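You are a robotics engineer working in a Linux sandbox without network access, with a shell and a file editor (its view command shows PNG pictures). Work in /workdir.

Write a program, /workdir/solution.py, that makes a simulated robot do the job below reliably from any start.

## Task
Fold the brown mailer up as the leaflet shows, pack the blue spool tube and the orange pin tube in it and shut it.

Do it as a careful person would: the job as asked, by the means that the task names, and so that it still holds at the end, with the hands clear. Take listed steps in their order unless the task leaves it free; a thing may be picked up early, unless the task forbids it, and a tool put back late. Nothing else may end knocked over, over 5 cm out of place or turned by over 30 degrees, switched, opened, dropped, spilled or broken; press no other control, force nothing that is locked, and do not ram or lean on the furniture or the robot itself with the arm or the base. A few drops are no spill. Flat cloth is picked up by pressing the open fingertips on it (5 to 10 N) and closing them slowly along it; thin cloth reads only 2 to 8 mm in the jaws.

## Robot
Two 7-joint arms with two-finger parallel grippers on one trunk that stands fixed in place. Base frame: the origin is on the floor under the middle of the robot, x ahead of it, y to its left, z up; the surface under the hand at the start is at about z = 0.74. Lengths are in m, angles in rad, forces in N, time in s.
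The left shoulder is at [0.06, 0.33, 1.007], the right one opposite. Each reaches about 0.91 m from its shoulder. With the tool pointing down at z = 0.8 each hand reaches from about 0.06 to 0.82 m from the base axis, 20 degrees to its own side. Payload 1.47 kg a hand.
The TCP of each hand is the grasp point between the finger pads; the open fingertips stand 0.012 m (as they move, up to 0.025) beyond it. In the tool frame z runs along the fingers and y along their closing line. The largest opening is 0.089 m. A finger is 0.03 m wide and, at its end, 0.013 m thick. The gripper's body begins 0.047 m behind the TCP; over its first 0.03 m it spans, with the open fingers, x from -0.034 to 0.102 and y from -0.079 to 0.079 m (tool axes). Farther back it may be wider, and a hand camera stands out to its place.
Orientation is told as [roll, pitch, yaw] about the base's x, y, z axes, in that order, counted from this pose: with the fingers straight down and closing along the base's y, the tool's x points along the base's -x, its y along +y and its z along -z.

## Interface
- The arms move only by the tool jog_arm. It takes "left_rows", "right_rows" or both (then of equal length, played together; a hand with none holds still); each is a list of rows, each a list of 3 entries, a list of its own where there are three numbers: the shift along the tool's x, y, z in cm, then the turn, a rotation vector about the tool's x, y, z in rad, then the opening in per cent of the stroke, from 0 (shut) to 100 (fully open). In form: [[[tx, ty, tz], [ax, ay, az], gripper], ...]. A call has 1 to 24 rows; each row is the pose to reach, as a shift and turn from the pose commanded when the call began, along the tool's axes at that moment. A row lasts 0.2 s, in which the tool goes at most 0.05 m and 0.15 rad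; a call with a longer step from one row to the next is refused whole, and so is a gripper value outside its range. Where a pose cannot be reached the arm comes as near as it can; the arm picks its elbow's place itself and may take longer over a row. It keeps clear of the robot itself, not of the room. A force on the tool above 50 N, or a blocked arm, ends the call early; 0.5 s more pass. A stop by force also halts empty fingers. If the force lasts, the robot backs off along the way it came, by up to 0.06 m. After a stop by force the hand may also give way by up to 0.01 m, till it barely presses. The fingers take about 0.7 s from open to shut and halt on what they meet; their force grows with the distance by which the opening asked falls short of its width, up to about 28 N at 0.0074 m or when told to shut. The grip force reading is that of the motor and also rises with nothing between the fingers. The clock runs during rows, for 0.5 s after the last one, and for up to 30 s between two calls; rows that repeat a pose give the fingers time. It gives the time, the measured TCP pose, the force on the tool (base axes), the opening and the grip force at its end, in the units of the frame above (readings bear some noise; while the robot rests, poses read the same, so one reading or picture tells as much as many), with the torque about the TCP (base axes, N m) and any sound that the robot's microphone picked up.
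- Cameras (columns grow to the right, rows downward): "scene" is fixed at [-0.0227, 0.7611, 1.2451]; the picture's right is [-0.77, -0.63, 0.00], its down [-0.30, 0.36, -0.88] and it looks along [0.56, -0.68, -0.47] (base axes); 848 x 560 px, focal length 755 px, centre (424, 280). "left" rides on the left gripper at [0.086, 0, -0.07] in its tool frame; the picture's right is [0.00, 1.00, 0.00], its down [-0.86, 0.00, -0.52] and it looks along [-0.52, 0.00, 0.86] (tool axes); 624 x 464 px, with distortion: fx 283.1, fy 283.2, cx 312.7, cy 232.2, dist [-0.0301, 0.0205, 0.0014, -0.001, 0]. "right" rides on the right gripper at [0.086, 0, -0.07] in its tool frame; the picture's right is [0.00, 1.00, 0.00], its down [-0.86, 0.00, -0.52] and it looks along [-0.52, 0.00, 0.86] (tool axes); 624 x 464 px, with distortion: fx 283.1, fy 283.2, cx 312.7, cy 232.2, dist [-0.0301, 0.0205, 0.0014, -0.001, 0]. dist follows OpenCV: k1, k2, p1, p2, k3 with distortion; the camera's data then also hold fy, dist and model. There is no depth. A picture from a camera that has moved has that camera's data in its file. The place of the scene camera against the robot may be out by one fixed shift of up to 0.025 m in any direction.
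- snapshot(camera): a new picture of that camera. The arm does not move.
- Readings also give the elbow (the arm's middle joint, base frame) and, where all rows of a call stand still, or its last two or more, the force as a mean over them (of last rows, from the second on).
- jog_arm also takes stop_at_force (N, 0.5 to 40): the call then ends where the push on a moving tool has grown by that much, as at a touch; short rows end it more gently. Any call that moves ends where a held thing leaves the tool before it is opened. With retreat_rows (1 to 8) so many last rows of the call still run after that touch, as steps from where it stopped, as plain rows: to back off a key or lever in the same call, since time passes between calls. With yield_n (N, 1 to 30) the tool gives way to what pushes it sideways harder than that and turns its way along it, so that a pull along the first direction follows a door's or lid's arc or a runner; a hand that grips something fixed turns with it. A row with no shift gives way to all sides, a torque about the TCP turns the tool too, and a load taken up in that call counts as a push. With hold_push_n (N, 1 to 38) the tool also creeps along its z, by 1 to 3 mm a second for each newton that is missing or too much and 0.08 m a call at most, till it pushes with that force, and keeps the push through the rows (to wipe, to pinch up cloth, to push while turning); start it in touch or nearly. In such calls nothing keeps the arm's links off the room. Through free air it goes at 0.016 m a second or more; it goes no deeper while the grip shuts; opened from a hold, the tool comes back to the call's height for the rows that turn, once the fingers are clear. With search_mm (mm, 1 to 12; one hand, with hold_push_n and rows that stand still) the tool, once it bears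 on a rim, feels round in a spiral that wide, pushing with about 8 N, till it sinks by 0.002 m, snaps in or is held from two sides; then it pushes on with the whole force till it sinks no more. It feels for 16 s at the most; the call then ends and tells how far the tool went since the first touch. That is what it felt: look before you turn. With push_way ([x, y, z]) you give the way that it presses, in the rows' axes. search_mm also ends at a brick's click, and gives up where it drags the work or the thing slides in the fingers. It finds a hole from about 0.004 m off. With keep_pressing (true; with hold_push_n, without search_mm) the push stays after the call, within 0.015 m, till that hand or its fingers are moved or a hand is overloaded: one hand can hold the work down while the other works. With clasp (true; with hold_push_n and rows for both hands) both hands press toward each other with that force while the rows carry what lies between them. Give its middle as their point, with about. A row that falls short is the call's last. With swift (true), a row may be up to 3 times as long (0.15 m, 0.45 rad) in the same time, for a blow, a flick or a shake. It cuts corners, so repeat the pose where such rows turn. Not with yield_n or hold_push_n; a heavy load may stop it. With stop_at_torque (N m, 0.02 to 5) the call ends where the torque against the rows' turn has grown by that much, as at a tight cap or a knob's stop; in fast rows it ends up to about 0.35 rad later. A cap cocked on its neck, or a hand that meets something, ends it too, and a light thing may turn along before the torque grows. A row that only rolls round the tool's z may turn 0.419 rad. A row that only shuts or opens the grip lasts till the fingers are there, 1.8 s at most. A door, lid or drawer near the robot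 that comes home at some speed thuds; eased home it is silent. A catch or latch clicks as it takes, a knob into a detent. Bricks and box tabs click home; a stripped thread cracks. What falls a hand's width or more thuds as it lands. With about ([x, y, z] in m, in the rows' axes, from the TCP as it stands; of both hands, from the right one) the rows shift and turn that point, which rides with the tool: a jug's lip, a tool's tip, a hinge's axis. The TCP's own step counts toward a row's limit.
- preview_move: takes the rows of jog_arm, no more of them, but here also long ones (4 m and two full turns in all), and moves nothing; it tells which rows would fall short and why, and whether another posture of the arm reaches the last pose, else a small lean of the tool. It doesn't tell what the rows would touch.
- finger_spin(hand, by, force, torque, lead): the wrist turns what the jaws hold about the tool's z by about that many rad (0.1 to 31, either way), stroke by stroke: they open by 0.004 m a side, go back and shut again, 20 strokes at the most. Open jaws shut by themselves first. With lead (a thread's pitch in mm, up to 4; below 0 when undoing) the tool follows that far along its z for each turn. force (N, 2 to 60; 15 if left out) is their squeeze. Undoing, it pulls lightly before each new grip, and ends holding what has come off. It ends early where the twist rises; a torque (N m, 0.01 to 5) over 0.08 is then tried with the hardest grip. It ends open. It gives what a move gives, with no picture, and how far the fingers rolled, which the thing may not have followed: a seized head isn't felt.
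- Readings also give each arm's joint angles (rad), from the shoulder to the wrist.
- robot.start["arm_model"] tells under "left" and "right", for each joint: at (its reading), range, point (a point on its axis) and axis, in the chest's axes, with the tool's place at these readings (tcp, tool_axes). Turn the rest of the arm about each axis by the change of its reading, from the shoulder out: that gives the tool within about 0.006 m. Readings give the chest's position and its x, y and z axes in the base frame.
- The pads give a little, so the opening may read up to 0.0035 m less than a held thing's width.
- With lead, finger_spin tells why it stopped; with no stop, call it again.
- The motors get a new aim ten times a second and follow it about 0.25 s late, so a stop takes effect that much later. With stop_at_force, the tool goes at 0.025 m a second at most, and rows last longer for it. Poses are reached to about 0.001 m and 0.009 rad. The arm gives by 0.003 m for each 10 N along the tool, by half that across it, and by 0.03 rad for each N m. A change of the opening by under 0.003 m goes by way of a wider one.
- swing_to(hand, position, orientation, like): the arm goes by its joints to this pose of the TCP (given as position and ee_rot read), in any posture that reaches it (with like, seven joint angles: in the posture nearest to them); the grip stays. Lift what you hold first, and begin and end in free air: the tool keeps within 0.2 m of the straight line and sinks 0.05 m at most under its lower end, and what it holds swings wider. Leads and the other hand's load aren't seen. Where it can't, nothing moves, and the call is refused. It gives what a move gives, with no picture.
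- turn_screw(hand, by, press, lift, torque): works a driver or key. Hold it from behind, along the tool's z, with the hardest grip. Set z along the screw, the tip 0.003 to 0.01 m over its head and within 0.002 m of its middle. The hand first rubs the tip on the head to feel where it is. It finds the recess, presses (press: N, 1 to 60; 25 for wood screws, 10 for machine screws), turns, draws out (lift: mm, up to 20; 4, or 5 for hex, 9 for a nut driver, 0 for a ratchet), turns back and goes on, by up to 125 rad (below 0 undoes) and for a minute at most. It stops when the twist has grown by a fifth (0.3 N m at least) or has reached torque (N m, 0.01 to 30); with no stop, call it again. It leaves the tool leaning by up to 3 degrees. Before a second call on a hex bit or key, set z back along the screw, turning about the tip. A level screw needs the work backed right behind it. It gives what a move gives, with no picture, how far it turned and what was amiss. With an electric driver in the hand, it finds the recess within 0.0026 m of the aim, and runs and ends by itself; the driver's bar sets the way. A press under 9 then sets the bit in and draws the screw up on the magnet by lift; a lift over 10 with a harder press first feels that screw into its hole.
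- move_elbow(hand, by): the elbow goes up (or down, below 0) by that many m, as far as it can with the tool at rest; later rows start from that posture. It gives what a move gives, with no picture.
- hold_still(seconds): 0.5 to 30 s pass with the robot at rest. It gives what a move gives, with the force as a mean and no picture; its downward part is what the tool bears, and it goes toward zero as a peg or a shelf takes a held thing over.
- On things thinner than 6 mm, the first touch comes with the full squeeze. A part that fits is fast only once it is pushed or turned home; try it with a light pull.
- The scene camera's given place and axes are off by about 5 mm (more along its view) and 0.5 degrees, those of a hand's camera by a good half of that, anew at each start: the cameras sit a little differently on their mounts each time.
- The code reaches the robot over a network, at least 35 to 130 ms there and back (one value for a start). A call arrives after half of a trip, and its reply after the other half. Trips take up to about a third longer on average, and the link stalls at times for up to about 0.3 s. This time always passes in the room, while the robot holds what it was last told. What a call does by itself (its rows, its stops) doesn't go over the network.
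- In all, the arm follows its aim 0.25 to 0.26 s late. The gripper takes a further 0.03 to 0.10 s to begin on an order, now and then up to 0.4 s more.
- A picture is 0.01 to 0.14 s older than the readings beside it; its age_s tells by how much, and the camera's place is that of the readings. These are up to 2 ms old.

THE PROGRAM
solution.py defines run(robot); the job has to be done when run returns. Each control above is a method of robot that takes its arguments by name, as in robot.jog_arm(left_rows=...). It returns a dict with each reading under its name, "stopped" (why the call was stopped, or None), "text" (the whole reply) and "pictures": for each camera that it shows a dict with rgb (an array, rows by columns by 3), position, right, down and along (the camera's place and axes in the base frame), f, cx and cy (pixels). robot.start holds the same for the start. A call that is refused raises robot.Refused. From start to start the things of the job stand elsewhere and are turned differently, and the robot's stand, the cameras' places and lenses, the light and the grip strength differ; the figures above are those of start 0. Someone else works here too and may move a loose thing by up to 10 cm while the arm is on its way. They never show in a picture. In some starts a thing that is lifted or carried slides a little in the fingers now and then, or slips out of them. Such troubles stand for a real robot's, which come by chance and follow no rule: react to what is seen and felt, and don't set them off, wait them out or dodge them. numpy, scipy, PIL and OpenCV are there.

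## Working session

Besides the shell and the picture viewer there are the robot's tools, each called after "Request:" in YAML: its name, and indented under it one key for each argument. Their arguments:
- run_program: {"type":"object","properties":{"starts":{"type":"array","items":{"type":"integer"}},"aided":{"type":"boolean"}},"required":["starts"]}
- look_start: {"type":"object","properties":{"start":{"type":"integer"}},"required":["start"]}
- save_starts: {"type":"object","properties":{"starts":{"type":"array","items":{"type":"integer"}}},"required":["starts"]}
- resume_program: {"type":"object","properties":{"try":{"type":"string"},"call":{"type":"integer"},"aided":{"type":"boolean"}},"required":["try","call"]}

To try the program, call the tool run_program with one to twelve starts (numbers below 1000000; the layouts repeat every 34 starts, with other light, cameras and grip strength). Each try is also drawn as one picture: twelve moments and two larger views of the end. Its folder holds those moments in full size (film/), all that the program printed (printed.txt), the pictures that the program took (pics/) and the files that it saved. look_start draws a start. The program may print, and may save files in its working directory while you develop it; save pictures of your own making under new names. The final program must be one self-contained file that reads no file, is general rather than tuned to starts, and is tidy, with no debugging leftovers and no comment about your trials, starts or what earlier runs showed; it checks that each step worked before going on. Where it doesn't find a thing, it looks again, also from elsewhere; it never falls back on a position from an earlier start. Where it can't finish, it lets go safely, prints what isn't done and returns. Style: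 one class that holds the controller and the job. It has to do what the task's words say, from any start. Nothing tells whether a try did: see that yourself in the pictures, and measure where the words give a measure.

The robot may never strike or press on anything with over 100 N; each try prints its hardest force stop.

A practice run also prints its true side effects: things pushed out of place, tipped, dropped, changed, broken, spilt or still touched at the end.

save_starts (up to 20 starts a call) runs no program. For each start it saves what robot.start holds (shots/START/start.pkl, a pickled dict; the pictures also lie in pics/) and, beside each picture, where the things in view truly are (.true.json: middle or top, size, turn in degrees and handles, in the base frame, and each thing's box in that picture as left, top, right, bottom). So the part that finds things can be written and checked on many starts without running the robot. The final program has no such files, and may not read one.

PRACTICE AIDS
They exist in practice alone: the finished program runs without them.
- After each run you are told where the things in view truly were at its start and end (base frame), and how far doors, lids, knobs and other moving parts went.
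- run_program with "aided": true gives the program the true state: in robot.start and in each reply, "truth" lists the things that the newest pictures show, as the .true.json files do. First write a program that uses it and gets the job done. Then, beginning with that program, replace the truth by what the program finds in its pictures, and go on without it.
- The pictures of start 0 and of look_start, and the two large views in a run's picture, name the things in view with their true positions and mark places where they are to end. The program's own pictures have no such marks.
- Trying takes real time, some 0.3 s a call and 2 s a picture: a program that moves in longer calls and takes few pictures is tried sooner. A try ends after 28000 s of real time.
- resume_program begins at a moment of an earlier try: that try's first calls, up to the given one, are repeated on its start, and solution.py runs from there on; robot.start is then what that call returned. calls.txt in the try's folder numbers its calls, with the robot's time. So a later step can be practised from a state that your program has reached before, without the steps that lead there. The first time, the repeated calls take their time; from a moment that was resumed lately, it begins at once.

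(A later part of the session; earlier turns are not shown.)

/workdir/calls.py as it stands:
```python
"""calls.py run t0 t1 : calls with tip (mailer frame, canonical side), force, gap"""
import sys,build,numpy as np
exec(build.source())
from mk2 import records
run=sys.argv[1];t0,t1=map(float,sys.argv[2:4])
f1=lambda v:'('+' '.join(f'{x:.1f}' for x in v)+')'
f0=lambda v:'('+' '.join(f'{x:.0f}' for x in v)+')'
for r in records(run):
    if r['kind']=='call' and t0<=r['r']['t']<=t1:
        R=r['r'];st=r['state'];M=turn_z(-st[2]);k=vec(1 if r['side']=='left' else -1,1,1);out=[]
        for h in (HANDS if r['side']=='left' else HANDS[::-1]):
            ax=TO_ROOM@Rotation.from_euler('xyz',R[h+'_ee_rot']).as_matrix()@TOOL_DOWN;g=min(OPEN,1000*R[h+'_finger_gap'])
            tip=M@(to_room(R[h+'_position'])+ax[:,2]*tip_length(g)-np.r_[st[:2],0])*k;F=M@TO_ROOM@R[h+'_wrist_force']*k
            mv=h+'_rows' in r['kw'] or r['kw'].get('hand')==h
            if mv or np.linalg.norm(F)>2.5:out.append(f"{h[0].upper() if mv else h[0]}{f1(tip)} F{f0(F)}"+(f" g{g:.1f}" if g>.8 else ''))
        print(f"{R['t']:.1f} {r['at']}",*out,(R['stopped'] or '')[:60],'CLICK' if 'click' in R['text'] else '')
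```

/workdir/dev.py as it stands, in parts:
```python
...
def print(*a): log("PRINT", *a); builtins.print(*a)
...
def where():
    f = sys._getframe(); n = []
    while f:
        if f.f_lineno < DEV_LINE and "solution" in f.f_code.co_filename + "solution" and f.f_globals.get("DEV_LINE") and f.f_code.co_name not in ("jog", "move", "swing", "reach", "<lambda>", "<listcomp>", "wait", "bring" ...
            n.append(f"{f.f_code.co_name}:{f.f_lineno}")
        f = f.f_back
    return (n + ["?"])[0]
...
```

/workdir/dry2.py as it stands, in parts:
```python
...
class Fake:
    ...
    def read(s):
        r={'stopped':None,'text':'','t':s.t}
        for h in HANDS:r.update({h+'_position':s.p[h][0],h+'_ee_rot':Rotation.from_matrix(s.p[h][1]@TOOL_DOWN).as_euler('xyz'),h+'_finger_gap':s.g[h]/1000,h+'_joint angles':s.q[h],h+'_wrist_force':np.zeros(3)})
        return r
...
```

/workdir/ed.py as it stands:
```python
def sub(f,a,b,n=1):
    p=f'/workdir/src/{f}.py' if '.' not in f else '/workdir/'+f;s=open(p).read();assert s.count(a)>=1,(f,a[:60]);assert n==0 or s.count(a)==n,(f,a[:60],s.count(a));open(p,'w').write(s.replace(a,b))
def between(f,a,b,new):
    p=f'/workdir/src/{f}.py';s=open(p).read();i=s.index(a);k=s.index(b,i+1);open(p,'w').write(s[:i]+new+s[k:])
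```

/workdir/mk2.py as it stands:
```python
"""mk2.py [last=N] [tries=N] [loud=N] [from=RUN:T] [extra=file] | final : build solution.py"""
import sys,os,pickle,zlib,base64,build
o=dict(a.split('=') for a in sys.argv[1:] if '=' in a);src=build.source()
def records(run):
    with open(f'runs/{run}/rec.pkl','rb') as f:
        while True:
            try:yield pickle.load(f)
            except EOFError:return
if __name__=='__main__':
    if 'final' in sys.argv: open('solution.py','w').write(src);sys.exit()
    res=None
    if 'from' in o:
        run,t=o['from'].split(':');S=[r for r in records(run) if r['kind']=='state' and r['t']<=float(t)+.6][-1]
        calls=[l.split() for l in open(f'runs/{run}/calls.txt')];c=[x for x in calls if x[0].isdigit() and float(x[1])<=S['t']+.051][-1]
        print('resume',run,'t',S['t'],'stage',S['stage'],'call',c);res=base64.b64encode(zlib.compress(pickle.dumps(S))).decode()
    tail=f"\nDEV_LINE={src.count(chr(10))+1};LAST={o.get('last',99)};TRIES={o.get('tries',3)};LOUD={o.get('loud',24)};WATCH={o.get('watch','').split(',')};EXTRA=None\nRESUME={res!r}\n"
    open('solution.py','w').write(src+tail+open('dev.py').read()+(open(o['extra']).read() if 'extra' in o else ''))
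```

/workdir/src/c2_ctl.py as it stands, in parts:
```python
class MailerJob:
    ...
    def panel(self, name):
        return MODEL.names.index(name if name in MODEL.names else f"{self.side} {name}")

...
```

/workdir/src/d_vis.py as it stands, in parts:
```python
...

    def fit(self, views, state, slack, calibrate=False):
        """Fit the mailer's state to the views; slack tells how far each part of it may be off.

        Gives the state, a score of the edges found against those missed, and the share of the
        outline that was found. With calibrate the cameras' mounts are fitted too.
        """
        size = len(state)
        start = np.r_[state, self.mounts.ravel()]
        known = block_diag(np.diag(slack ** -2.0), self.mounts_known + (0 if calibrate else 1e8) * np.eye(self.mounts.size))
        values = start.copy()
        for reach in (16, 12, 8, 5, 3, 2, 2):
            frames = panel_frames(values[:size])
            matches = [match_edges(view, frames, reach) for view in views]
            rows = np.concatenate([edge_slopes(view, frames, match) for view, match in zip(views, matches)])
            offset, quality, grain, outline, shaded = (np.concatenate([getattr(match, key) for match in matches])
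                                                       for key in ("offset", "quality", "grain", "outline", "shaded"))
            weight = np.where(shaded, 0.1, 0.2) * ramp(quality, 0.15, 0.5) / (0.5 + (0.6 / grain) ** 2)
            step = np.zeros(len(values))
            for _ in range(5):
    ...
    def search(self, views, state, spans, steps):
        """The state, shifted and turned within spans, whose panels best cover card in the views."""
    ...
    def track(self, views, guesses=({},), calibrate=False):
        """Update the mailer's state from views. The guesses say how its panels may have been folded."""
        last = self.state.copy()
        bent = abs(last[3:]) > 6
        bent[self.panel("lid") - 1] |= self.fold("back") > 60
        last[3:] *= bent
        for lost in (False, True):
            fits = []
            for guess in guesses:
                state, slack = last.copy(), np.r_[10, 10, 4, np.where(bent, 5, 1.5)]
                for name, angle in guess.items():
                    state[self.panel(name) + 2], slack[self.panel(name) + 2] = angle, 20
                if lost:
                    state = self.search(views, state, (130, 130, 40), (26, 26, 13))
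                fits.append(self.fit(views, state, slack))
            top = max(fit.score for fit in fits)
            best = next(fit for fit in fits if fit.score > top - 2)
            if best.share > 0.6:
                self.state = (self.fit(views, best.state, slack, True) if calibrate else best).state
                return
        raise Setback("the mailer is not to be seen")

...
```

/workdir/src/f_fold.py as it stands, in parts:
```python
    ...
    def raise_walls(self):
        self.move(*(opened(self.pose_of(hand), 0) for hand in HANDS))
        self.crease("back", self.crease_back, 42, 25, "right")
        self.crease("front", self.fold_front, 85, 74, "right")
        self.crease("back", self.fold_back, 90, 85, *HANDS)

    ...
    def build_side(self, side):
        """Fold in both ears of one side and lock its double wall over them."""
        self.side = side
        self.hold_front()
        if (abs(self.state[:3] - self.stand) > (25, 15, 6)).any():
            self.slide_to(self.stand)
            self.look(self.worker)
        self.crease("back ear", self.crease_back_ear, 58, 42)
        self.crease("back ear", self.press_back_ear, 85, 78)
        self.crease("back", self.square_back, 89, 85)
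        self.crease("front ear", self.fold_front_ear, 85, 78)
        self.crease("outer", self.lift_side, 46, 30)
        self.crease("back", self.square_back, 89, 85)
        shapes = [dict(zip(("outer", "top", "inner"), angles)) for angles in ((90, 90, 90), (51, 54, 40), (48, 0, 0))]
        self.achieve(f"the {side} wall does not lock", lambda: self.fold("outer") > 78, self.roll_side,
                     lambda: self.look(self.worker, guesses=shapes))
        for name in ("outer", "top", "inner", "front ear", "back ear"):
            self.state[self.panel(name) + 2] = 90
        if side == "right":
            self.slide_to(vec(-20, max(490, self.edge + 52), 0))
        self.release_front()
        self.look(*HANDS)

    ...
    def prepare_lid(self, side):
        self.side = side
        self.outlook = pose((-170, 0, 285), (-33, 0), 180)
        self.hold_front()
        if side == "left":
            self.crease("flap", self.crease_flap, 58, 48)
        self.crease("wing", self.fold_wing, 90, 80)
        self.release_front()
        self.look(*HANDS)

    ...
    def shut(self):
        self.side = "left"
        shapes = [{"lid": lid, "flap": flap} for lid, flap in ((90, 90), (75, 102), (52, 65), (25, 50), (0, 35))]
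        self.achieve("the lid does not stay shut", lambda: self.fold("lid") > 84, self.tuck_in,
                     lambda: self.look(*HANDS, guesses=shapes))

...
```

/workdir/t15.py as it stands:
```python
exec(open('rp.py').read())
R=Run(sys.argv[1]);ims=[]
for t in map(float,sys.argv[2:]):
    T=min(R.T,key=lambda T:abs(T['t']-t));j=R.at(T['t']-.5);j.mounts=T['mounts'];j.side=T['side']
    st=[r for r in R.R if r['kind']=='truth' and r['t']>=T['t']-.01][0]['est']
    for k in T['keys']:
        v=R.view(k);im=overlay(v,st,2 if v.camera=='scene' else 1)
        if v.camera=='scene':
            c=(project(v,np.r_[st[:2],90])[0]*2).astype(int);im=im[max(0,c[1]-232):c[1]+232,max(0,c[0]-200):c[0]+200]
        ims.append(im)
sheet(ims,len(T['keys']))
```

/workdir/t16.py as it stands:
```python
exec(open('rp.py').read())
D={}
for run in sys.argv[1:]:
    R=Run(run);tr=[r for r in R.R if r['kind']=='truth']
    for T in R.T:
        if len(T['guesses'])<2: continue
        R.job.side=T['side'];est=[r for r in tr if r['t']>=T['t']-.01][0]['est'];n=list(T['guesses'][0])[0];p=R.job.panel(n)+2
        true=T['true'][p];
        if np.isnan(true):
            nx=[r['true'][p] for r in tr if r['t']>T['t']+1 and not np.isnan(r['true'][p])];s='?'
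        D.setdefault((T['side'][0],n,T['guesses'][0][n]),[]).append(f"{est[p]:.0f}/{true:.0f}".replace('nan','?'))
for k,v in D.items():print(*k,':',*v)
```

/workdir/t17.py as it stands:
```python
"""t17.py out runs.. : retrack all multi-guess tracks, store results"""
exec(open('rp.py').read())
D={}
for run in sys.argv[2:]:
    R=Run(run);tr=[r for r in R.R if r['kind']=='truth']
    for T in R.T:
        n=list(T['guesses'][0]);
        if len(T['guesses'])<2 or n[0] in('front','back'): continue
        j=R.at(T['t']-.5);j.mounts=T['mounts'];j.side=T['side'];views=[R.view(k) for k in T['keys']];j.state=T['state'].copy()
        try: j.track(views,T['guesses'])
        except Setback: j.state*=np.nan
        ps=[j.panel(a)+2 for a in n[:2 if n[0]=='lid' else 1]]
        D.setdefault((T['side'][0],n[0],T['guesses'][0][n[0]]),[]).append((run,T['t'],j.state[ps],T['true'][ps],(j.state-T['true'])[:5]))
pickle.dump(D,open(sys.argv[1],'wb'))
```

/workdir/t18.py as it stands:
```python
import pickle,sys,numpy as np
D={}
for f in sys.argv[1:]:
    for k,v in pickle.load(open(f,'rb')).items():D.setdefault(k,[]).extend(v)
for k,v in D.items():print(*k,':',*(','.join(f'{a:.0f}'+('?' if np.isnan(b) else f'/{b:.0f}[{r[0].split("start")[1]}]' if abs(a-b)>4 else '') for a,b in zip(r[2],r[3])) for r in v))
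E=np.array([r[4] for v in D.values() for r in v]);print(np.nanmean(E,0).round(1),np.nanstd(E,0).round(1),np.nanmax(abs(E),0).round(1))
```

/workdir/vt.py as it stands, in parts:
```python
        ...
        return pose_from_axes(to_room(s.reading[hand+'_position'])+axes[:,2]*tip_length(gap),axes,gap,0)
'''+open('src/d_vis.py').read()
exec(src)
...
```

View /workdir/view/m.png

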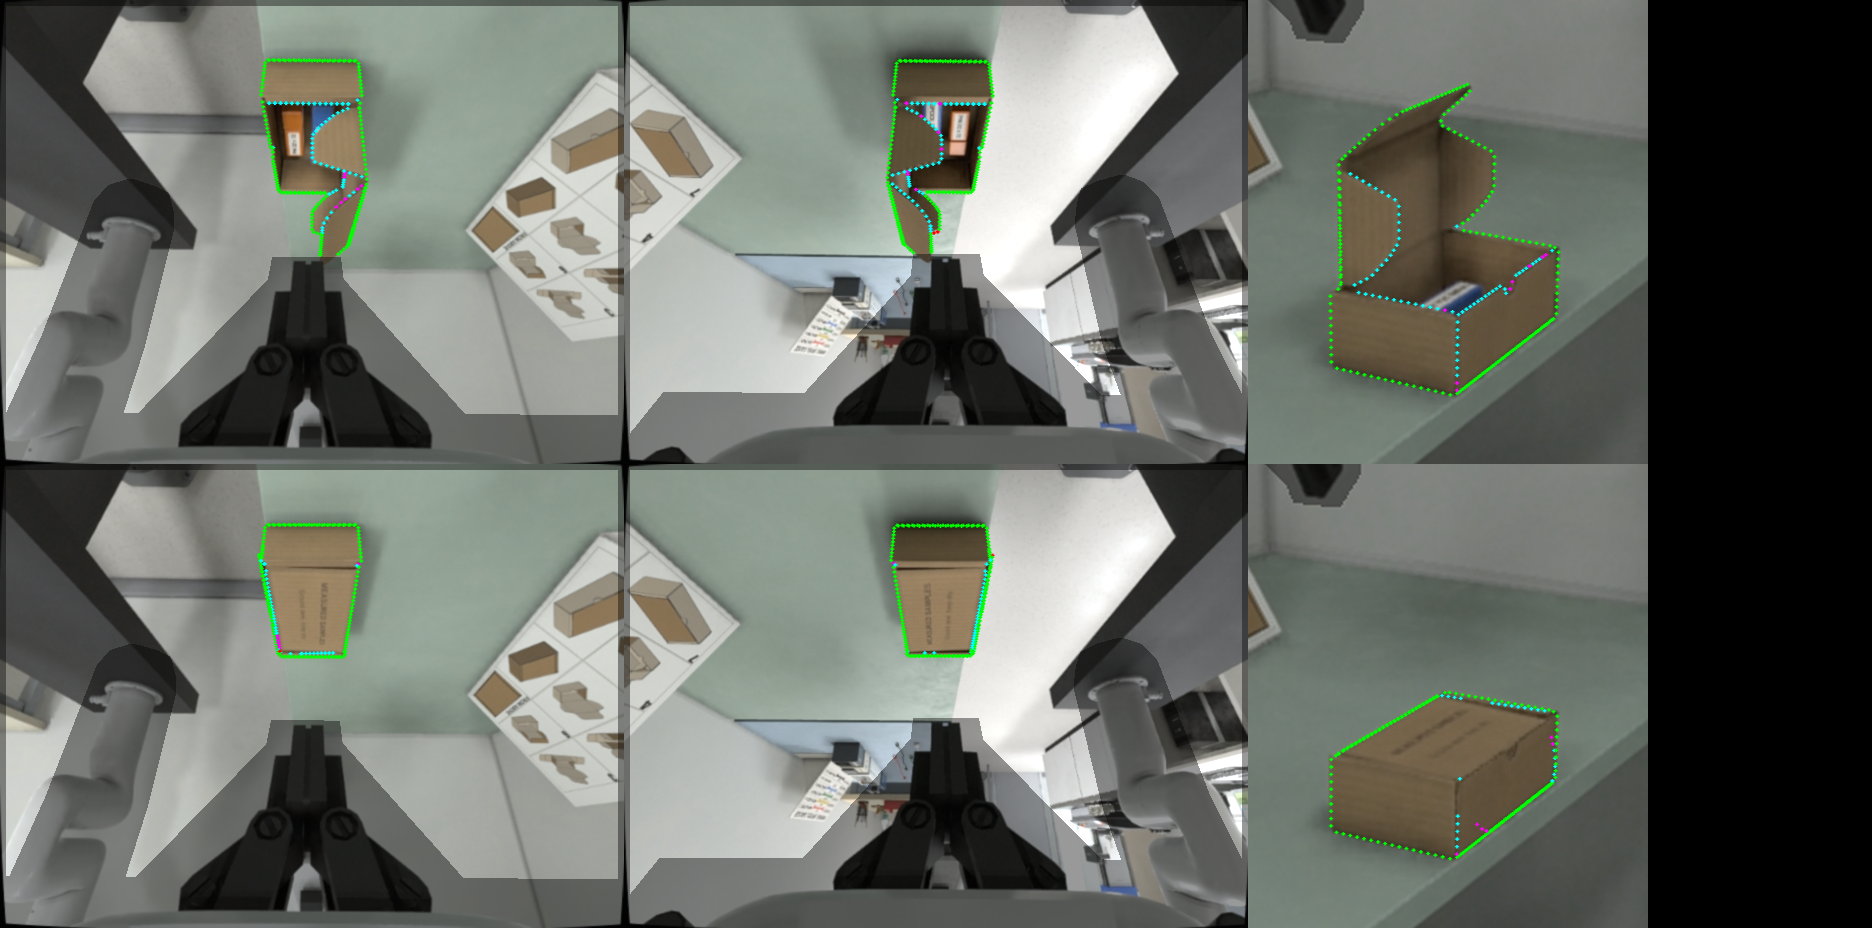

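```bash
cd /workdir; cat ed.py; python3 - <<'E'
from ed import *
sub('src/d_vis.py','def fit(self, views, state, slack, calibrate=False):','def fit(self, views, state, slack, calibrate=False, reaches=(16, 12, 8, 5, 3, 2, 2)):')
sub('src/d_vis.py','for reach in (16, 12, 8, 5, 3, 2, 2):','for reach in reaches:')
between('src/d_vis.py','        for lost in (False, True):','            if best.share > 0.6:','''        slack = np.r_[10, 10, 4, np.where(bent, 5, 1.5)]
        slack[[self.panel(name) + 2 for name in guesses[0]]] = 20

        def variants(state):
            states = np.tile(state, (len(guesses), 1))
            for variant, guess in zip(states, guesses):
                variant[[self.panel(name) + 2 for name in guess]] = list(guess.values())
            return states

        for lost in (False, True):
            fits = [self.fit(views, self.search(views, state, (130, 130, 40), (26, 26, 13)) if lost else state, slack)
                    for state in variants(last)]
            rough = max(fits, key=lambda fit: fit.score).state
            fits = [self.fit(views, state, slack, reaches=(4, 3, 2, 2)) for state in variants(rough)] + fits
            top = max(fit.score for fit in fits)
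            best = next(fit for fit in fits if fit.score > top - 2)
''')
E
sed -n '/def track/,/def look/p' src/d_vis.py; python3 t16.py 047_start{1,2,3,4,5,6,7,8,9,10,11,15} | sed 's/[0-9-]*\///g'
```

```text
def sub(f,a,b,n=1):
    p=f'/workdir/src/{f}.py' if '.' not in f else '/workdir/'+f;s=open(p).read();assert s.count(a)>=1,(f,a[:60]);assert n==0 or s.count(a)==n,(f,a[:60],s.count(a));open(p,'w').write(s.replace(a,b))
def between(f,a,b,new):
    p=f'/workdir/src/{f}.py';s=open(p).read();i=s.index(a);k=s.index(b,i+1);open(p,'w').write(s[:i]+new+s[k:])
    def track(self, views, guesses=({},), calibrate=False):
        """Update the mailer's state from views. The guesses say how its panels may have been folded."""
        last = self.state.copy()
        bent = abs(last[3:]) > 6
        bent[self.panel("lid") - 1] |= self.fold("back") > 60
        last[3:] *= bent
        for lost in (False, True):
            fits = []
            for guess in guesses:
                state, slack = last.copy(), np.r_[10, 10, 4, np.where(bent, 5, 1.5)]
                for name, angle in guess.items():
                    state[self.panel(name) + 2], slack[self.panel(name) + 2] = angle, 20
                if lost:
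                    state = self.search(views, state, (130, 130, 40), (26, 26, 13))
                fits.append(self.fit(views, state, slack))
            top = max(fit.score for fit in fits)
            best = next(fit for fit in fits if fit.score > top - 2)
            if best.share > 0.6:
                self.state = (self.fit(views, best.state, slack, True) if calibrate else best).state
                return
        raise Setback("the mailer is not to be seen")

    def look(self, *hands, guesses=({},), calibrate=False):
l back 42 : 46 46 47 47 46 46 47 47 46 48 47 47
l front 85 : 81 81 81 81 81 81 81 82 82 80 81 81
l back 90 : ? ? ? ? ? ? ? ? ? ? ? ?
l front 90 : 90 90 90 90 90 90 90 90 90 90 90 90 90 90 90 90 90 90 90 90 90 90 90
l back ear 58 : 59 62 64 63 60 66 63 60 68 70 69 61
l back ear 85 : 87 87 89 86 90 ? 88 86 85 ? 87 87 87 ?
l back 89 : 89 88 88 88 88 88 89 88 88 88 88 87 88 87 88 88 88
l front ear 85 : 90 92 90 92 91 90 91 92 90 91 93 91
l outer 46 : ? ? ? ? ? ? ? ? ? ? ? ?
l outer 90 : 90 90 ? 90 90 90 90 90 90 90 ? 90
r front 90 : 90 90 90 90 90 90 90 90 90 90 90 90 90 90 90 90 90 90 90 90 90 90 90
r back ear 58 : 67 66 65 65 65 68 67 66 66 66 66 67
r back ear 85 : 95 94 92 92 94 95 95 95 91 90 93 96
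r front ear 85 : 91 91 91 91 91 95 92 90 94 93 90 93 93 92 91
r outer 46 : ? 46 ? ? ? ? ? 46 46 ? ? ?
r outer 90 : ? 90 90 90 90 90 90 90 90 90 90 90 90
r wing 90 : 91 93 90 92 90 92 90 93 90 92 92
l wing 90 : 91 92 92 92 93 91 92 92 92 90 91 92 92
l flap 35 : ? ? ? ? ? ? 37 ? ? ? ?
l lid 90 : 52 53 54 53 54 54 53 54 54 53 53 53 56 60 60 53 53 53 46 58 58 53 54 54 53 94 53 53 94 53 91 91Traceback (most recent call last):
  File "<stdin>", line 4, in <module>
  File "/workdir/ed.py", line 4, in between
    p=f'/workdir/src/{f}.py';s=open(p).read();i=s.index(a);k=s.index(b,i+1);open(p,'w').write(s[:i]+new+s[k:])
                               ~~~~^^^
FileNotFoundError: [Errno 2] No such file or directory: '/workdir/src/src/d_vis.py.py'
```

```bash
cd /workdir; python3 - <<'E'
from ed import *
between('d_vis','        for lost in (False, True):','            if best.share > 0.6:','''        slack = np.r_[10, 10, 4, np.where(bent, 5, 1.5)]
        slack[[self.panel(name) + 2 for name in guesses[0]]] = 20

        def variants(state):
            states = np.tile(state, (len(guesses), 1))
            for variant, guess in zip(states, guesses):
                variant[[self.panel(name) + 2 for name in guess]] = list(guess.values())
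            return states

        for lost in (False, True):
            fits = [self.fit(views, self.search(views, state, (130, 130, 40), (26, 26, 13)) if lost else state, slack)
                    for state in variants(last)]
            rough = max(fits, key=lambda fit: fit.score).state
            fits = [self.fit(views, state, slack, reaches=(4, 3, 2, 2)) for state in variants(rough)] + fits
            top = max(fit.score for fit in fits)
            best = next(fit for fit in fits if fit.score > top - 2)
''')
sub('f_fold','self.crease_back, 42,','self.crease_back, 46,')
sub('f_fold','self.fold_front, 85,','self.fold_front, 82,')
sub('f_fold','self.crease_back_ear, 58,','self.crease_back_ear, 65,')
sub('f_fold','self.press_back_ear, 85,','self.press_back_ear, 91,')
sub('f_fold','self.fold_front_ear, 85,','self.fold_front_ear, 91,')
sub('f_fold','self.fold_wing, 90,','self.fold_wing, 92,')
sub('f_fold','((90, 90), (75, 102), (52, 65), (25, 50), (0, 35))','((91, 88), (75, 102), (53, 65), (25, 55), (0, 50))')
sub('t17.py',"try: j.track(views,T['guesses'])","""G=[dict(g) for g in T['guesses']];G[0][n[0]]={('back ear',58):65,('back ear',85):91,('front ear',85):91,('wing',90):92}.get((n[0],G[0][n[0]]),G[0][n[0]])
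        try: j.track(views,G)""")
E
(time python3 t17.py a.pkl 047_start{1,2,3,4,5,6}) 2>&1 | grep real & python3 t17.py b.pkl 047_start{7,8,9,10,11,15} 049_start3; wait; python3 t18.py a.pkl b.pkl
```

```text
real	5m43.080s
l back ear 58 : 67/59[1] 65 64 61 57 65 63 59 67 69 67 60
l back ear 85 : 87 86 89 85 89 86? 87 82/86[6] 82 87? 83 83 86 87?
l front ear 85 : 90 92 91 93 90 90 93 93 91 91 93 91
l outer 46 : 46? 46? 46? 47? 46? 46? 46? 45? 49? 46? 46? 46?
l outer 90 : 89 89 89? 89 89 89 89 89 89 89 90? 89
r back ear 58 : 53/67[1] 66 62 64 58/65[5] 62/68[6] 54/67[7] 64 61/66[9] 66 50/66[11] 60/67[15]
r back ear 85 : 94 93 91 92 93 94 91 93 92 90 89/93[11] 96
r front ear 85 : 91 91 91 91 91 95 91 87 92 92 90 94 93 91 90
r outer 46 : 87? 49 48? 52? 48? 48? 47? 47 48 48? 49? 48?
r outer 90 : 44? 90 89 89 89 90 89 89 89 89 89 88 89
r wing 90 : 91 92 89 91 90 90 89 92 89 91 92
l wing 90 : 90 91 92 92 92 90 91 91 91 90 91 93 91 87/92[3]
l flap 35 : 36? 36? 37? 35? 34? 36? 38 39? 34? 35? 36?
l lid 90 : 51,32 52,32 54,31 53,40 53,39 53,40 53,38 54,37 53,37 52,40 52,41 52,43 55,59/-28[5] 59,102/-16[5] 90/60[5],90/-10[5] 53,38 53,39 53,57 49,75/-31[8] 57,57/-21[8] 56,58/-21[8] 53,37 54,36 53,44/38[9] 52,42 90/94[10],83 53,40 54,41 90/94[11],90/85[11] 52,39 86/91[15],75/88[15] 88,90 87/91[3],77?
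l flap 58 : 56
[-0.5  0.2  0.   0.   0.4] [0.8 0.7 0.4 0.7 0.5] [2.3 2.  1.3 5.6 2.1]
```

```bash
cd /workdir; sed -f f.sed runs/047_start1/log.txt | sed -n '/== 4/,/== 5/p'; grep -n "lift_side r" runs/047_start1/log.txt
```

```text
== 4 lock the right wall t=358 real=947
> hold_front r 358
  track 369 (-39.2 446.0 -0.3) err(-1.2 -0.0 -0.3) sh0.97 bw=87 rbe=-15
> crease_back_ear r 369
  track 392 (-38.9 446.4 -0.2) err(-0.9 0.4 -0.2) sh0.97 bw=93 rbe=60/67
> press_back_ear r 392
  track 412 (-39.0 446.8 -0.3) err(-1.0 -0.2 -0.3) sh0.97 bw=93 rbe=94
> fold_front_ear r 412
  track 435 (-39.1 446.8 -0.2) err(-1.1 -0.2 -0.2) sh0.98 bw=93 rfe=80/91 rbe=94
> lift_side r 435
   448 lift_side:1324 lF(-13 -3 20) g3.0 rF(13 -1 -0) g0.0 
  track 452 (-37.3 448.3 -0.3) err(0.7 1.3 0.7) tilt5 sh0.63 fw=85/91 bw=93 rfe=80/91 rbe=93? ro=70? ri=-0/-8
> roll_side r 452
   466 roll_side:1353 lF(-7 1 4) g3.9 rF(14 -2 32) g43.3 
   468 roll_side:1354 lF(-6 2 3) g3.9 rF(7 -4 37) g26.2 
   471 roll_side:1355 lF(-6 2 4) g3.9 rF(2 -4 35) g3.5 
   472 roll_side:1356 lF(-6 2 4) g3.9 rF(0 -4 34) g5.9 
   474 roll_side:1357 lF(-0 1 -1) g2.9 rF(1 1 -1) g5.9 row 7 (right hand):  50 N 
  SETBACK row 7 (right hand):  50 N 
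  track 479 (-46.4 449.4 1.3) err(-0.4 0.4 -0.7) sh0.97 bw=85 lid=1/4 rfe=79/91 rbe=93? ro=44? rt=-5/-0 ri=-7/-11
> roll_side r 479
   501 roll_side:1357 lF(-3 1 -0) g3.2 rF(4 -2 12) g9.6  heard: click
  track 511 (-46.1 450.2 1.6) err(-0.1 1.2 -0.4) sh0.70 bw=86 lid=1/5 rfe=79? rbe=93?
  track 526 (-19.9 488.8 -0.3) err(-0.9 0.8 -0.3) sh0.94 bw=86? lid=2/5
== 5 pack the blue spool tube t=526 real=1445
54:> lift_side r 435
```

```bash
cd /workdir; python3 t15.py 047_start1 435 452; python3 calls.py 047_start1 436 452 | cut -c1-170
```

```text
437.9 lift_side:1315 R(-220.4 -10.3 109.6) F(-0 0 -0) l(45.0 -51.7 16.3) F(1 -0 7) g2.9  
439.8 lift_side:1316 R(-236.0 -20.8 10.8) F(0 -0 -0) L(47.8 -54.4 21.3) F(1 -1 2) g2.9  
441.3 lift_side:1318 R(-210.8 -22.3 12.2) F(0 -1 -0)  
444.3 lift_side:1319 R(-182.4 -21.7 54.4) F(-0 -1 0) L(45.3 -52.8 16.0) F(-0 -0 8) g3.0  
448.3 lift_side:1324 R(-97.3 -20.8 92.8) F(-13 -1 -0) l(50.0 -50.1 20.6) F(13 -3 20) g3.0  
450.5 lift_side:1325 R(-196.5 -23.0 128.9) F(0 0 0) l(45.4 -50.8 16.4) F(2 1 10) g2.9  
451.8 look:803 R(-165.1 -0.1 140.2) F(-0 -0 -0) l(45.3 -51.0 16.3) F(1 1 9) g2.9  
```

View /workdir/view/m.png

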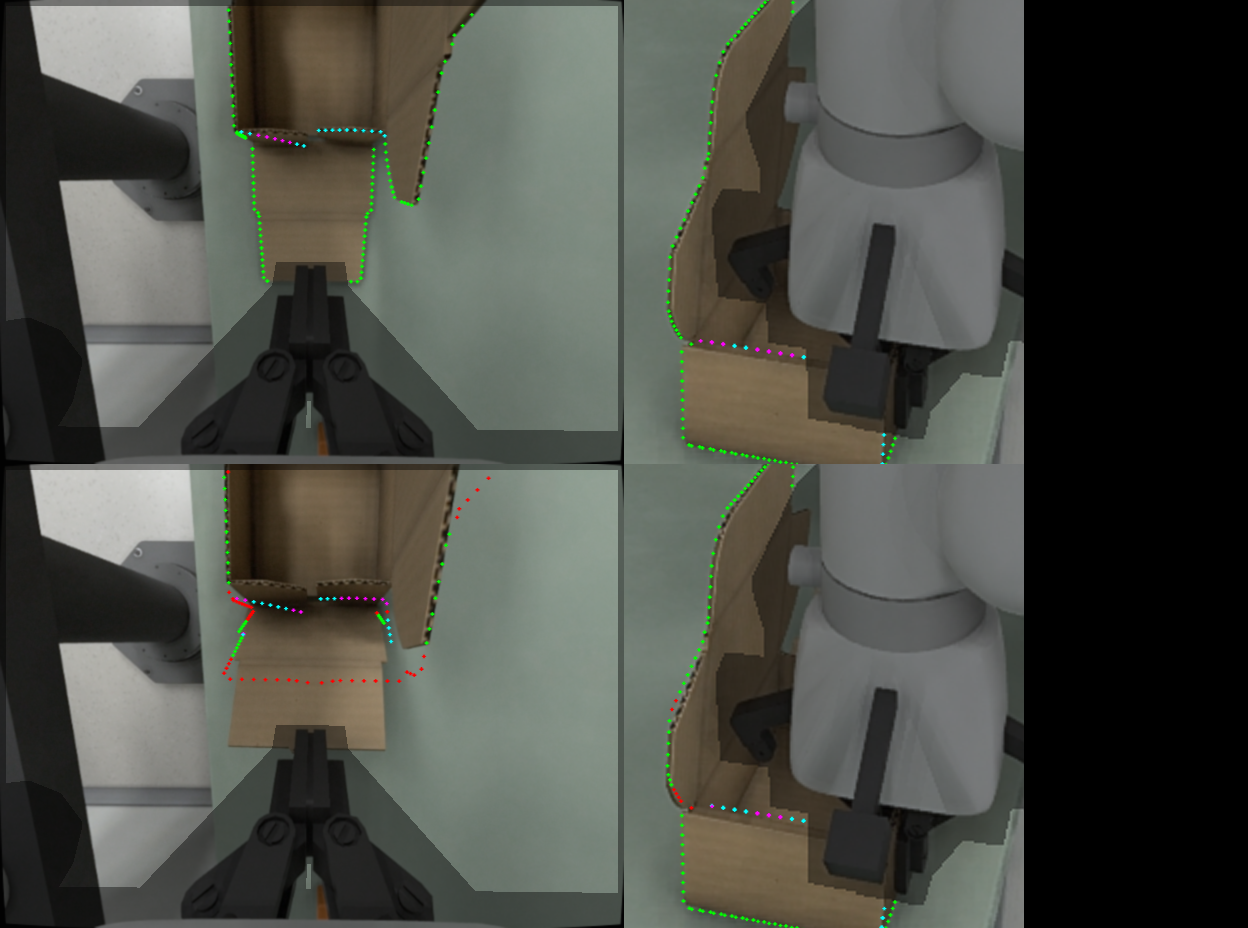

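```bash
cd /workdir; cat calls.py; cat > t20.py <<'E'
exec(open('rp.py').read())
for run in sys.argv[1:]:
    R=list(records(run));out=[];bw=None
    for r in R:
        if r['kind']=='truth': bw=r['true'][4] if not np.isnan(r['true'][4]) else r['est'][4];lid=r['true'][5];be=r['true'][[8,14]]
        if r['kind']=='call' and r['at'] in('lift_side:1324','roll_side:1351'):
            out.append(f"{r['at'][0]}{r['side'][0]} bw{bw:.1f} lid{lid:.1f} F{np.linalg.norm(r['r'][r['side']+'_wrist_force']):.0f}")
    print(run[-7:],*out,sep=' | ')
E
python3 t20.py 047_start{1,2,3,4,5,6,7,8,9,10,11,15}
```

```text
"""calls.py run t0 t1 : calls with tip (mailer frame, canonical side), force, gap"""
import sys,build,numpy as np
exec(build.source())
from mk2 import records
run=sys.argv[1];t0,t1=map(float,sys.argv[2:4])
f1=lambda v:'('+' '.join(f'{x:.1f}' for x in v)+')'
f0=lambda v:'('+' '.join(f'{x:.0f}' for x in v)+')'
for r in records(run):
    if r['kind']=='call' and t0<=r['r']['t']<=t1:
        R=r['r'];st=r['state'];M=turn_z(-st[2]);k=vec(1 if r['side']=='left' else -1,1,1);out=[]
        for h in (HANDS if r['side']=='left' else HANDS[::-1]):
            ax=TO_ROOM@Rotation.from_euler('xyz',R[h+'_ee_rot']).as_matrix()@TOOL_DOWN;g=min(OPEN,1000*R[h+'_finger_gap'])
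            tip=M@(to_room(R[h+'_position'])+ax[:,2]*tip_length(g)-np.r_[st[:2],0])*k;F=M@TO_ROOM@R[h+'_wrist_force']*k
            mv=h+'_rows' in r['kw'] or r['kw'].get('hand')==h
            if mv or np.linalg.norm(F)>2.5:out.append(f"{h[0].upper() if mv else h[0]}{f1(tip)} F{f0(F)}"+(f" g{g:.1f}" if g>.8 else ''))
        print(f"{R['t']:.1f} {r['at']}",*out,(R['stopped'] or '')[:60],'CLICK' if 'click' in R['text'] else '')
_start1 | ll bw88.0 lid2.8 F1 | lr bw91.2 lid2.8 F13
_start2 | ll bw87.1 lid-0.2 F1 | lr bw91.0 lid-0.1 F1
_start3 | ll bw87.0 lid-0.1 F1 | lr bw90.0 lid-0.0 F2
_start4 | ll bw87.7 lid3.4 F1 | lr bw89.1 lid3.4 F1
_start5 | ll bw88.2 lid0.0 F2 | lr bw91.2 lid0.0 F1
_start6 | ll bw86.8 lid-0.2 F1 | lr bw91.1 lid-0.1 F1
_start7 | ll bw87.4 lid-0.2 F1 | lr bw91.1 lid0.1 F1
_start8 | ll bw86.5 lid0.1 F1 | lr bw90.5 lid0.1 F1
_start9 | ll bw85.6 lid-0.2 F1 | lr bw87.6 lid-0.2 F2
start10 | ll bw87.2 lid-0.2 F1 | lr bw91.0 lid-0.1 F1
start11 | ll bw87.7 lid-0.1 F1 | lr bw91.1 lid-0.1 F1
start15 | ll bw87.6 lid-0.1 F2 | lr bw91.2 lid-0.0 F1
```

```bash
cd /workdir; for s in 1 2 3 4 5 6 7 8 9 10 11 15; do if grep -q "LEFT\|slipped\|missed" <(sed -f f.sed runs/047_start$s/log.txt | sed -n '/== 1/,/== 2/p;/== 5/,/== 7/p'); then echo "--- $s"; sed -f f.sed runs/047_start$s/log.txt | sed -n '/== 1/,/== 2/p;/== 5/,/== 7/p' | grep -v "track\|^> drag\|lay_out" | cut -c1-150; fi; done
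```

```text
--- 1
== 1 lay out the blank t=15 real=35
> park l 15
  tube blue 21 l (-265 526 143 0) err(-2.2 1.0 0.2 -0.0) 
  tube blue 22 l (-266 527 143 0) err(-3.3 1.7 -0.1 -0.0) 
  tube blue 43 l (-300 670 90 0) err(-0.7 -1.6 0.3 -0.0) 
> park l 43
  tube oran 48 r (291 496 11 0) err(0.5 0.2 -0.3 -0.0) 
  tube oran 49 r (290 496 11 0) err(0.5 0.4 -0.3 -0.0) 
  tube oran 64 r (344 491 -90 0) err(-0.8 -2.5 0.4 -0.0) 
== 2 raise the front and back walls t=96 real=204
== 5 pack the blue spool tube t=526 real=1445
> pack l 526
  tube blue 532 l (-300 671 -90 0) err(-1.3 -1.5 0.1 -0.0) 
  tube blue 533 l (-300 670 90 0) err(-1.0 -2.4 0.3 -0.0) 
   544 step:1084 lF(0 -2 0) g17.8 rF(-0 -1 0) g0.4 stopped (left hand): LEFT
  SETBACK stopped (left hand): LEFT
  tube blue 554 l (-293 643 32 3) err(-8.4 3.2 -35.3 3.0) 
> pack l 554
  tube blue 559 l (-288 639 68 0) err(-2.6 -1.1 0.8 -0.0) 
  tube blue 561 l (-287 638 67 0) err(-1.9 -2.3 0.3 -0.0) 
   571 step:1084 lF(0 0 -1) g17.8 rF(0 1 0) g0.4 stopped (left hand): LEFT
  SETBACK stopped (left hand): LEFT
  tube blue 582 l (-291 617 54 3) err(0.1 -8.2 -9.9 3.0) 
> pack l 582
  tube blue 587 l (-292 624 65 0) err(-1.4 -1.3 0.6 -0.0) 
  tube blue 589 l (-292 623 65 0) err(-1.4 -2.2 0.6 -0.0) 
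   597 step:1081 lF(-1 0 -0) g16.9 rF(-0 0 1) g0.4 row 2 (left hand): LEFT
   598 step:1081 lF(-0 -0 -1) g16.9 rF(1 1 -0) g0.4 row 1 (left hand): LEFT
  SETBACK the tube slipped out
  tube blue 619 l (-327 628 55 3) err(-2.0 -3.2 -9.7 3.0) tilt90
> pack l 619
  tube blue 623 l (-326 629 65 0) err(-1.4 -1.9 0.0 -0.0) tilt90
  tube blue 624 l (-326 629 65 0) err(-1.4 -2.1 0.3 -0.0) tilt90
   641 set_down:1062 lF(0 0 -2) g26.0 rF(1 0 -0) g0.4 row 1 (left hand): the force on the tool changed by as much as was asked; the commanded pose now
  tube blue 651 l (-16 497 179 3) err(1.0 -1.3 -0.6 -0.0) tilt90
== 6 pack the orange pin tube t=651 real=1682
> pack r 651
  tube oran 654 r (344 493 91 0) err(-0.5 0.1 0.5 -0.0) 
  tube oran 656 r (344 493 90 0) err(-0.7 -0.1 0.4 -0.0) 
  tube oran 682 r (-19 462 180 3) err(0.7 -1.1 0.3 -0.0) 
== 7 fold the right wing t=682 real=1746
--- 3
== 1 lay out the blank t=15 real=36
> park l 15
  tube blue 21 l (-289 547 -2 0) err(-1.6 0.3 -0.2 -0.0) 
  tube blue 22 l (-290 547 178 0) err(-3.2 0.3 -0.2 -0.0) 
   32 step:921 lF(-0 0 -0) g18.7 rF(-0 -0 0) g88.8 stopped (left hand): LEFT
  SETBACK stopped (left hand): LEFT
  tube blue 38 l (-348 553 40 0) err(0.2 -0.0 -0.0 -0.0) 
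> park l 38
  tube blue 41 l (-349 552 40 0) err(-1.3 -1.0 0.2 -0.0) 
  tube blue 43 l (-350 551 40 0) err(-2.3 -1.9 0.3 -0.0) 
  tube blue 58 l (-424 558 90 0) err(0.4 0.2 0.1 -0.0) 
> park l 58
  tube oran 60 r (267 613 63 0) err(1.1 -0.8 1.0 -0.0) 
  tube oran 62 r (267 613 62 0) err(1.3 -0.8 0.3 -0.0) 
  tube oran 75 r (346 612 -90 0) err(1.5 -2.0 0.2 -0.0) 
== 2 raise the front and back walls t=109 real=234
== 5 pack the blue spool tube t=522 real=1427
> pack l 522
  tube blue 528 l (-424 557 90 0) err(0.3 -0.9 0.3 -0.0) 
  tube blue 529 l (-390 607 92 0) err(-11.5 -14.9 0.7 -0.0) 
  tube blue 531 l (-374 629 -89 0) err(0.2 0.5 -0.1 -0.0) 
  tube blue 532 l (-374 627 91 0) err(0.5 -2.4 -0.0 -0.0) 
  tube blue 558 l (-14 509 -1 3) err(3.3 -0.5 -0.5 -0.0) 
== 6 pack the orange pin tube t=558 real=1501
> pack r 558
  tube oran 563 r (345 615 90 0) err(1.3 1.4 0.4 -0.0) 
  tube oran 565 r (345 616 91 0) err(1.3 1.6 0.8 -0.0) 
  tube oran 591 r (-18 474 180 3) err(0.6 1.0 -0.3 -0.0) 
== 7 fold the right wing t=591 real=1564
--- 4
== 1 lay out the blank t=19 real=38
> park l 19
  tube oran 24 r (203 437 -11 0) err(0.9 -1.4 -0.3 -0.0) 
  tube oran 25 r (203 437 -11 0) err(1.0 -1.4 -0.3 -0.0) 
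  tube oran 39 r (345 431 90 0) err(-1.3 -5.3 -0.1 -0.0) 
== 2 raise the front and back walls t=99 real=247
== 5 pack the blue spool tube t=503 real=1421
> pack l 503
  tube blue 509 l (-523 485 125 0) err(0.8 -2.0 -0.2 -0.0) 
  tube blue 510 l (-524 485 125 0) err(0.5 -2.1 -0.1 -0.0) 
  SETBACK the grip missed
  tube blue 529 l (-523 583 -57 0) NONE 
  tube blue 529 l (-523 583 -57 0) NONE 
  tube blue 532 lrs (-524 582 122 0) err(-0.9 -0.5 -0.8 -0.0) 
> pack l 532
  tube blue 540 l (-522 581 -57 0) err(0.5 -2.2 -0.2 -0.0) 
  tube blue 541 l (-522 581 123 0) err(0.8 -2.1 0.1 -0.0) 
   554 step:1084 lF(-0 -0 0) g18.1 rF(0 -0 -1) g0.0 stopped (left hand): LEFT
  SETBACK stopped (left hand): LEFT
  tube blue 564 l (-295 516 199 0) NONE 
  tube blue 564 l (-295 516 199 0) NONE 
  tube blue 568 lrs (-296 515 19 0) err(-1.2 -0.9 0.1 -0.0) 
> pack l 568
  tube blue 574 l (-298 514 19 0) err(-2.7 -1.6 0.1 -0.0) 
  tube blue 576 l (-299 514 19 0) err(-3.6 -2.3 0.3 -0.0) 
   592 set_down:1062 lF(-0 0 -1) g25.6 rF(0 -0 -0) g0.0 row 1 (left hand): the force on the tool changed by as much as was asked; the commanded pose n
  tube blue 603 l (-18 499 -0 3) err(0.2 -2.3 -0.1 -0.0) 
== 6 pack the orange pin tube t=603 real=1615
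> pack r 603
  tube oran 606 r (346 434 90 0) err(-0.2 -1.6 0.0 -0.0) 
  tube oran 608 r (346 435 90 0) err(0.4 -1.5 -0.1 -0.0) 
  tube oran 634 r (-21 463 181 3) err(-0.1 -0.3 -0.3 -0.0) 
== 7 fold the right wing t=634 real=1676
--- 7
== 1 lay out the blank t=14 real=34
> park l 14
  tube blue 19 l (-308 534 115 0) err(-0.9 -1.0 -0.1 -0.0) 
  tube blue 20 l (-308 535 -65 0) err(-1.1 -0.1 -0.1 -0.0) 
  tube blue 35 l (-426 534 90 0) err(-1.3 -0.9 0.1 -0.0) 
> park l 35
  tube oran 38 r (335 473 47 0) err(-2.4 -1.1 -0.5 -0.0) 
  tube oran 39 r (336 472 50 0) err(-1.1 -1.8 1.8 -0.0) 
  tube oran 53 r (344 469 90 0) err(-1.1 -2.9 0.7 -0.0) 
== 2 raise the front and back walls t=83 real=189
== 5 pack the blue spool tube t=510 real=1394
> pack l 510
  tube blue 515 l (-426 534 90 0) err(-1.4 -1.2 0.1 -0.0) 
  tube blue 517 l (-426 534 90 0) err(-1.2 -1.1 0.3 -0.0) 
  tube blue 543 l (-17 506 181 3) err(2.0 -0.5 -0.1 -0.0) 
== 6 pack the orange pin tube t=543 real=1456
> pack r 543
  tube oran 546 r (345 472 90 0) err(-0.4 -0.2 0.8 -0.0) 
  tube oran 548 r (345 472 90 0) err(0.1 -0.2 0.8 -0.0) 
   561 set_down:1058 lF(-0 1 0) g0.0 rF(-1 -2 -0) g73.8 row 11 (right hand): LEFT
  SETBACK the tube slipped out
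  tube oran 575 r (132 470 27 3) err(19.1 4.7 19.9 3.0) 
> pack r 575
  tube oran 580 r (115 463 10 0) err(2.5 -2.0 3.1 -0.0) 
  tube oran 582 r (114 462 13 0) err(0.8 -3.2 5.7 -0.0) 
   583 pick:1046 lF(-0 -0 -1) g0.0 rF(-3 -6 31) g89.6 
   584 pick:1047 lF(1 1 -0) g0.0 rF(3 -2 5) g89.6 row 1 (right hand): the force on the tool changed by as much as was asked; the commanded pose now li
  SETBACK row 1 (right hand): the force on the tool changed by as much as was asked; the commanded pose now lies on the row's line, as far along as t
  tube oran 597 r (134 467 202 3) err(20.5 2.3 15.3 3.0) 
> pack r 597
  tube oran 601 r (115 462 191 0) err(1.9 -2.7 4.4 -0.0) 
  tube oran 603 r (114 462 192 0) err(1.1 -3.0 4.8 -0.0) 
   604 pick:1046 lF(1 -1 1) g0.0 rF(-3 -5 29) g89.3 
   605 pick:1047 lF(1 1 -0) g0.0 rF(1 -1 5) g90.3 row 1 (right hand): the force on the tool changed by as much as was asked; the commanded pose now li
  SETBACK row 1 (right hand): the force on the tool changed by as much as was asked; the commanded pose now lies on the row's line, as far along as t
  tube oran 618 r (125 469 197 3) err(12.1 4.3 9.7 3.0) 
> pack r 618
  tube oran 623 r (113 463 10 0) err(0.3 -2.3 3.3 -0.0) 
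  tube oran 624 r (113 462 191 0) err(0.4 -3.1 3.6 -0.0) 
   625 pick:1046 lF(2 -0 0) g0.0 rF(-3 -7 31) g89.6 
   626 pick:1047 lF(1 0 -0) g0.0 rF(0 -3 4) g89.6 row 1 (right hand): the force on the tool changed by as much as was asked; the commanded pose now li
  SETBACK row 1 (right hand): the force on the tool changed by as much as was asked; the commanded pose now lies on the row's line, as far along as t
  tube oran 640 r (121 466 14 3) err(4.5 1.5 5.7 3.0) 
> pack r 640
  tube oran 644 r (115 464 11 0) err(-0.5 -1.4 2.5 -0.0) 
  tube oran 646 r (116 461 12 0) err(0.1 -3.6 4.2 -0.0) 
   647 pick:1046 lF(-1 0 -1) g0.0 rF(-6 -4 26) g87.9 
   648 pick:1047 lF(0 1 0) g0.0 rF(2 -2 8) g87.5 row 1 (right hand): the force on the tool changed by as much as was asked; the commanded pose now lie
  SETBACK row 1 (right hand): the force on the tool changed by as much as was asked; the commanded pose now lies on the row's line, as far along as t
  tube oran 662 r (127 468 190 3) err(0.8 1.3 2.7 3.0) 
PRINT Stopped: the orange pin tube is not in the box. Not done: pack the orange pin tube, fold the right wing, fold the left wing and the flap, shut t
== end t=666 real=1701
```

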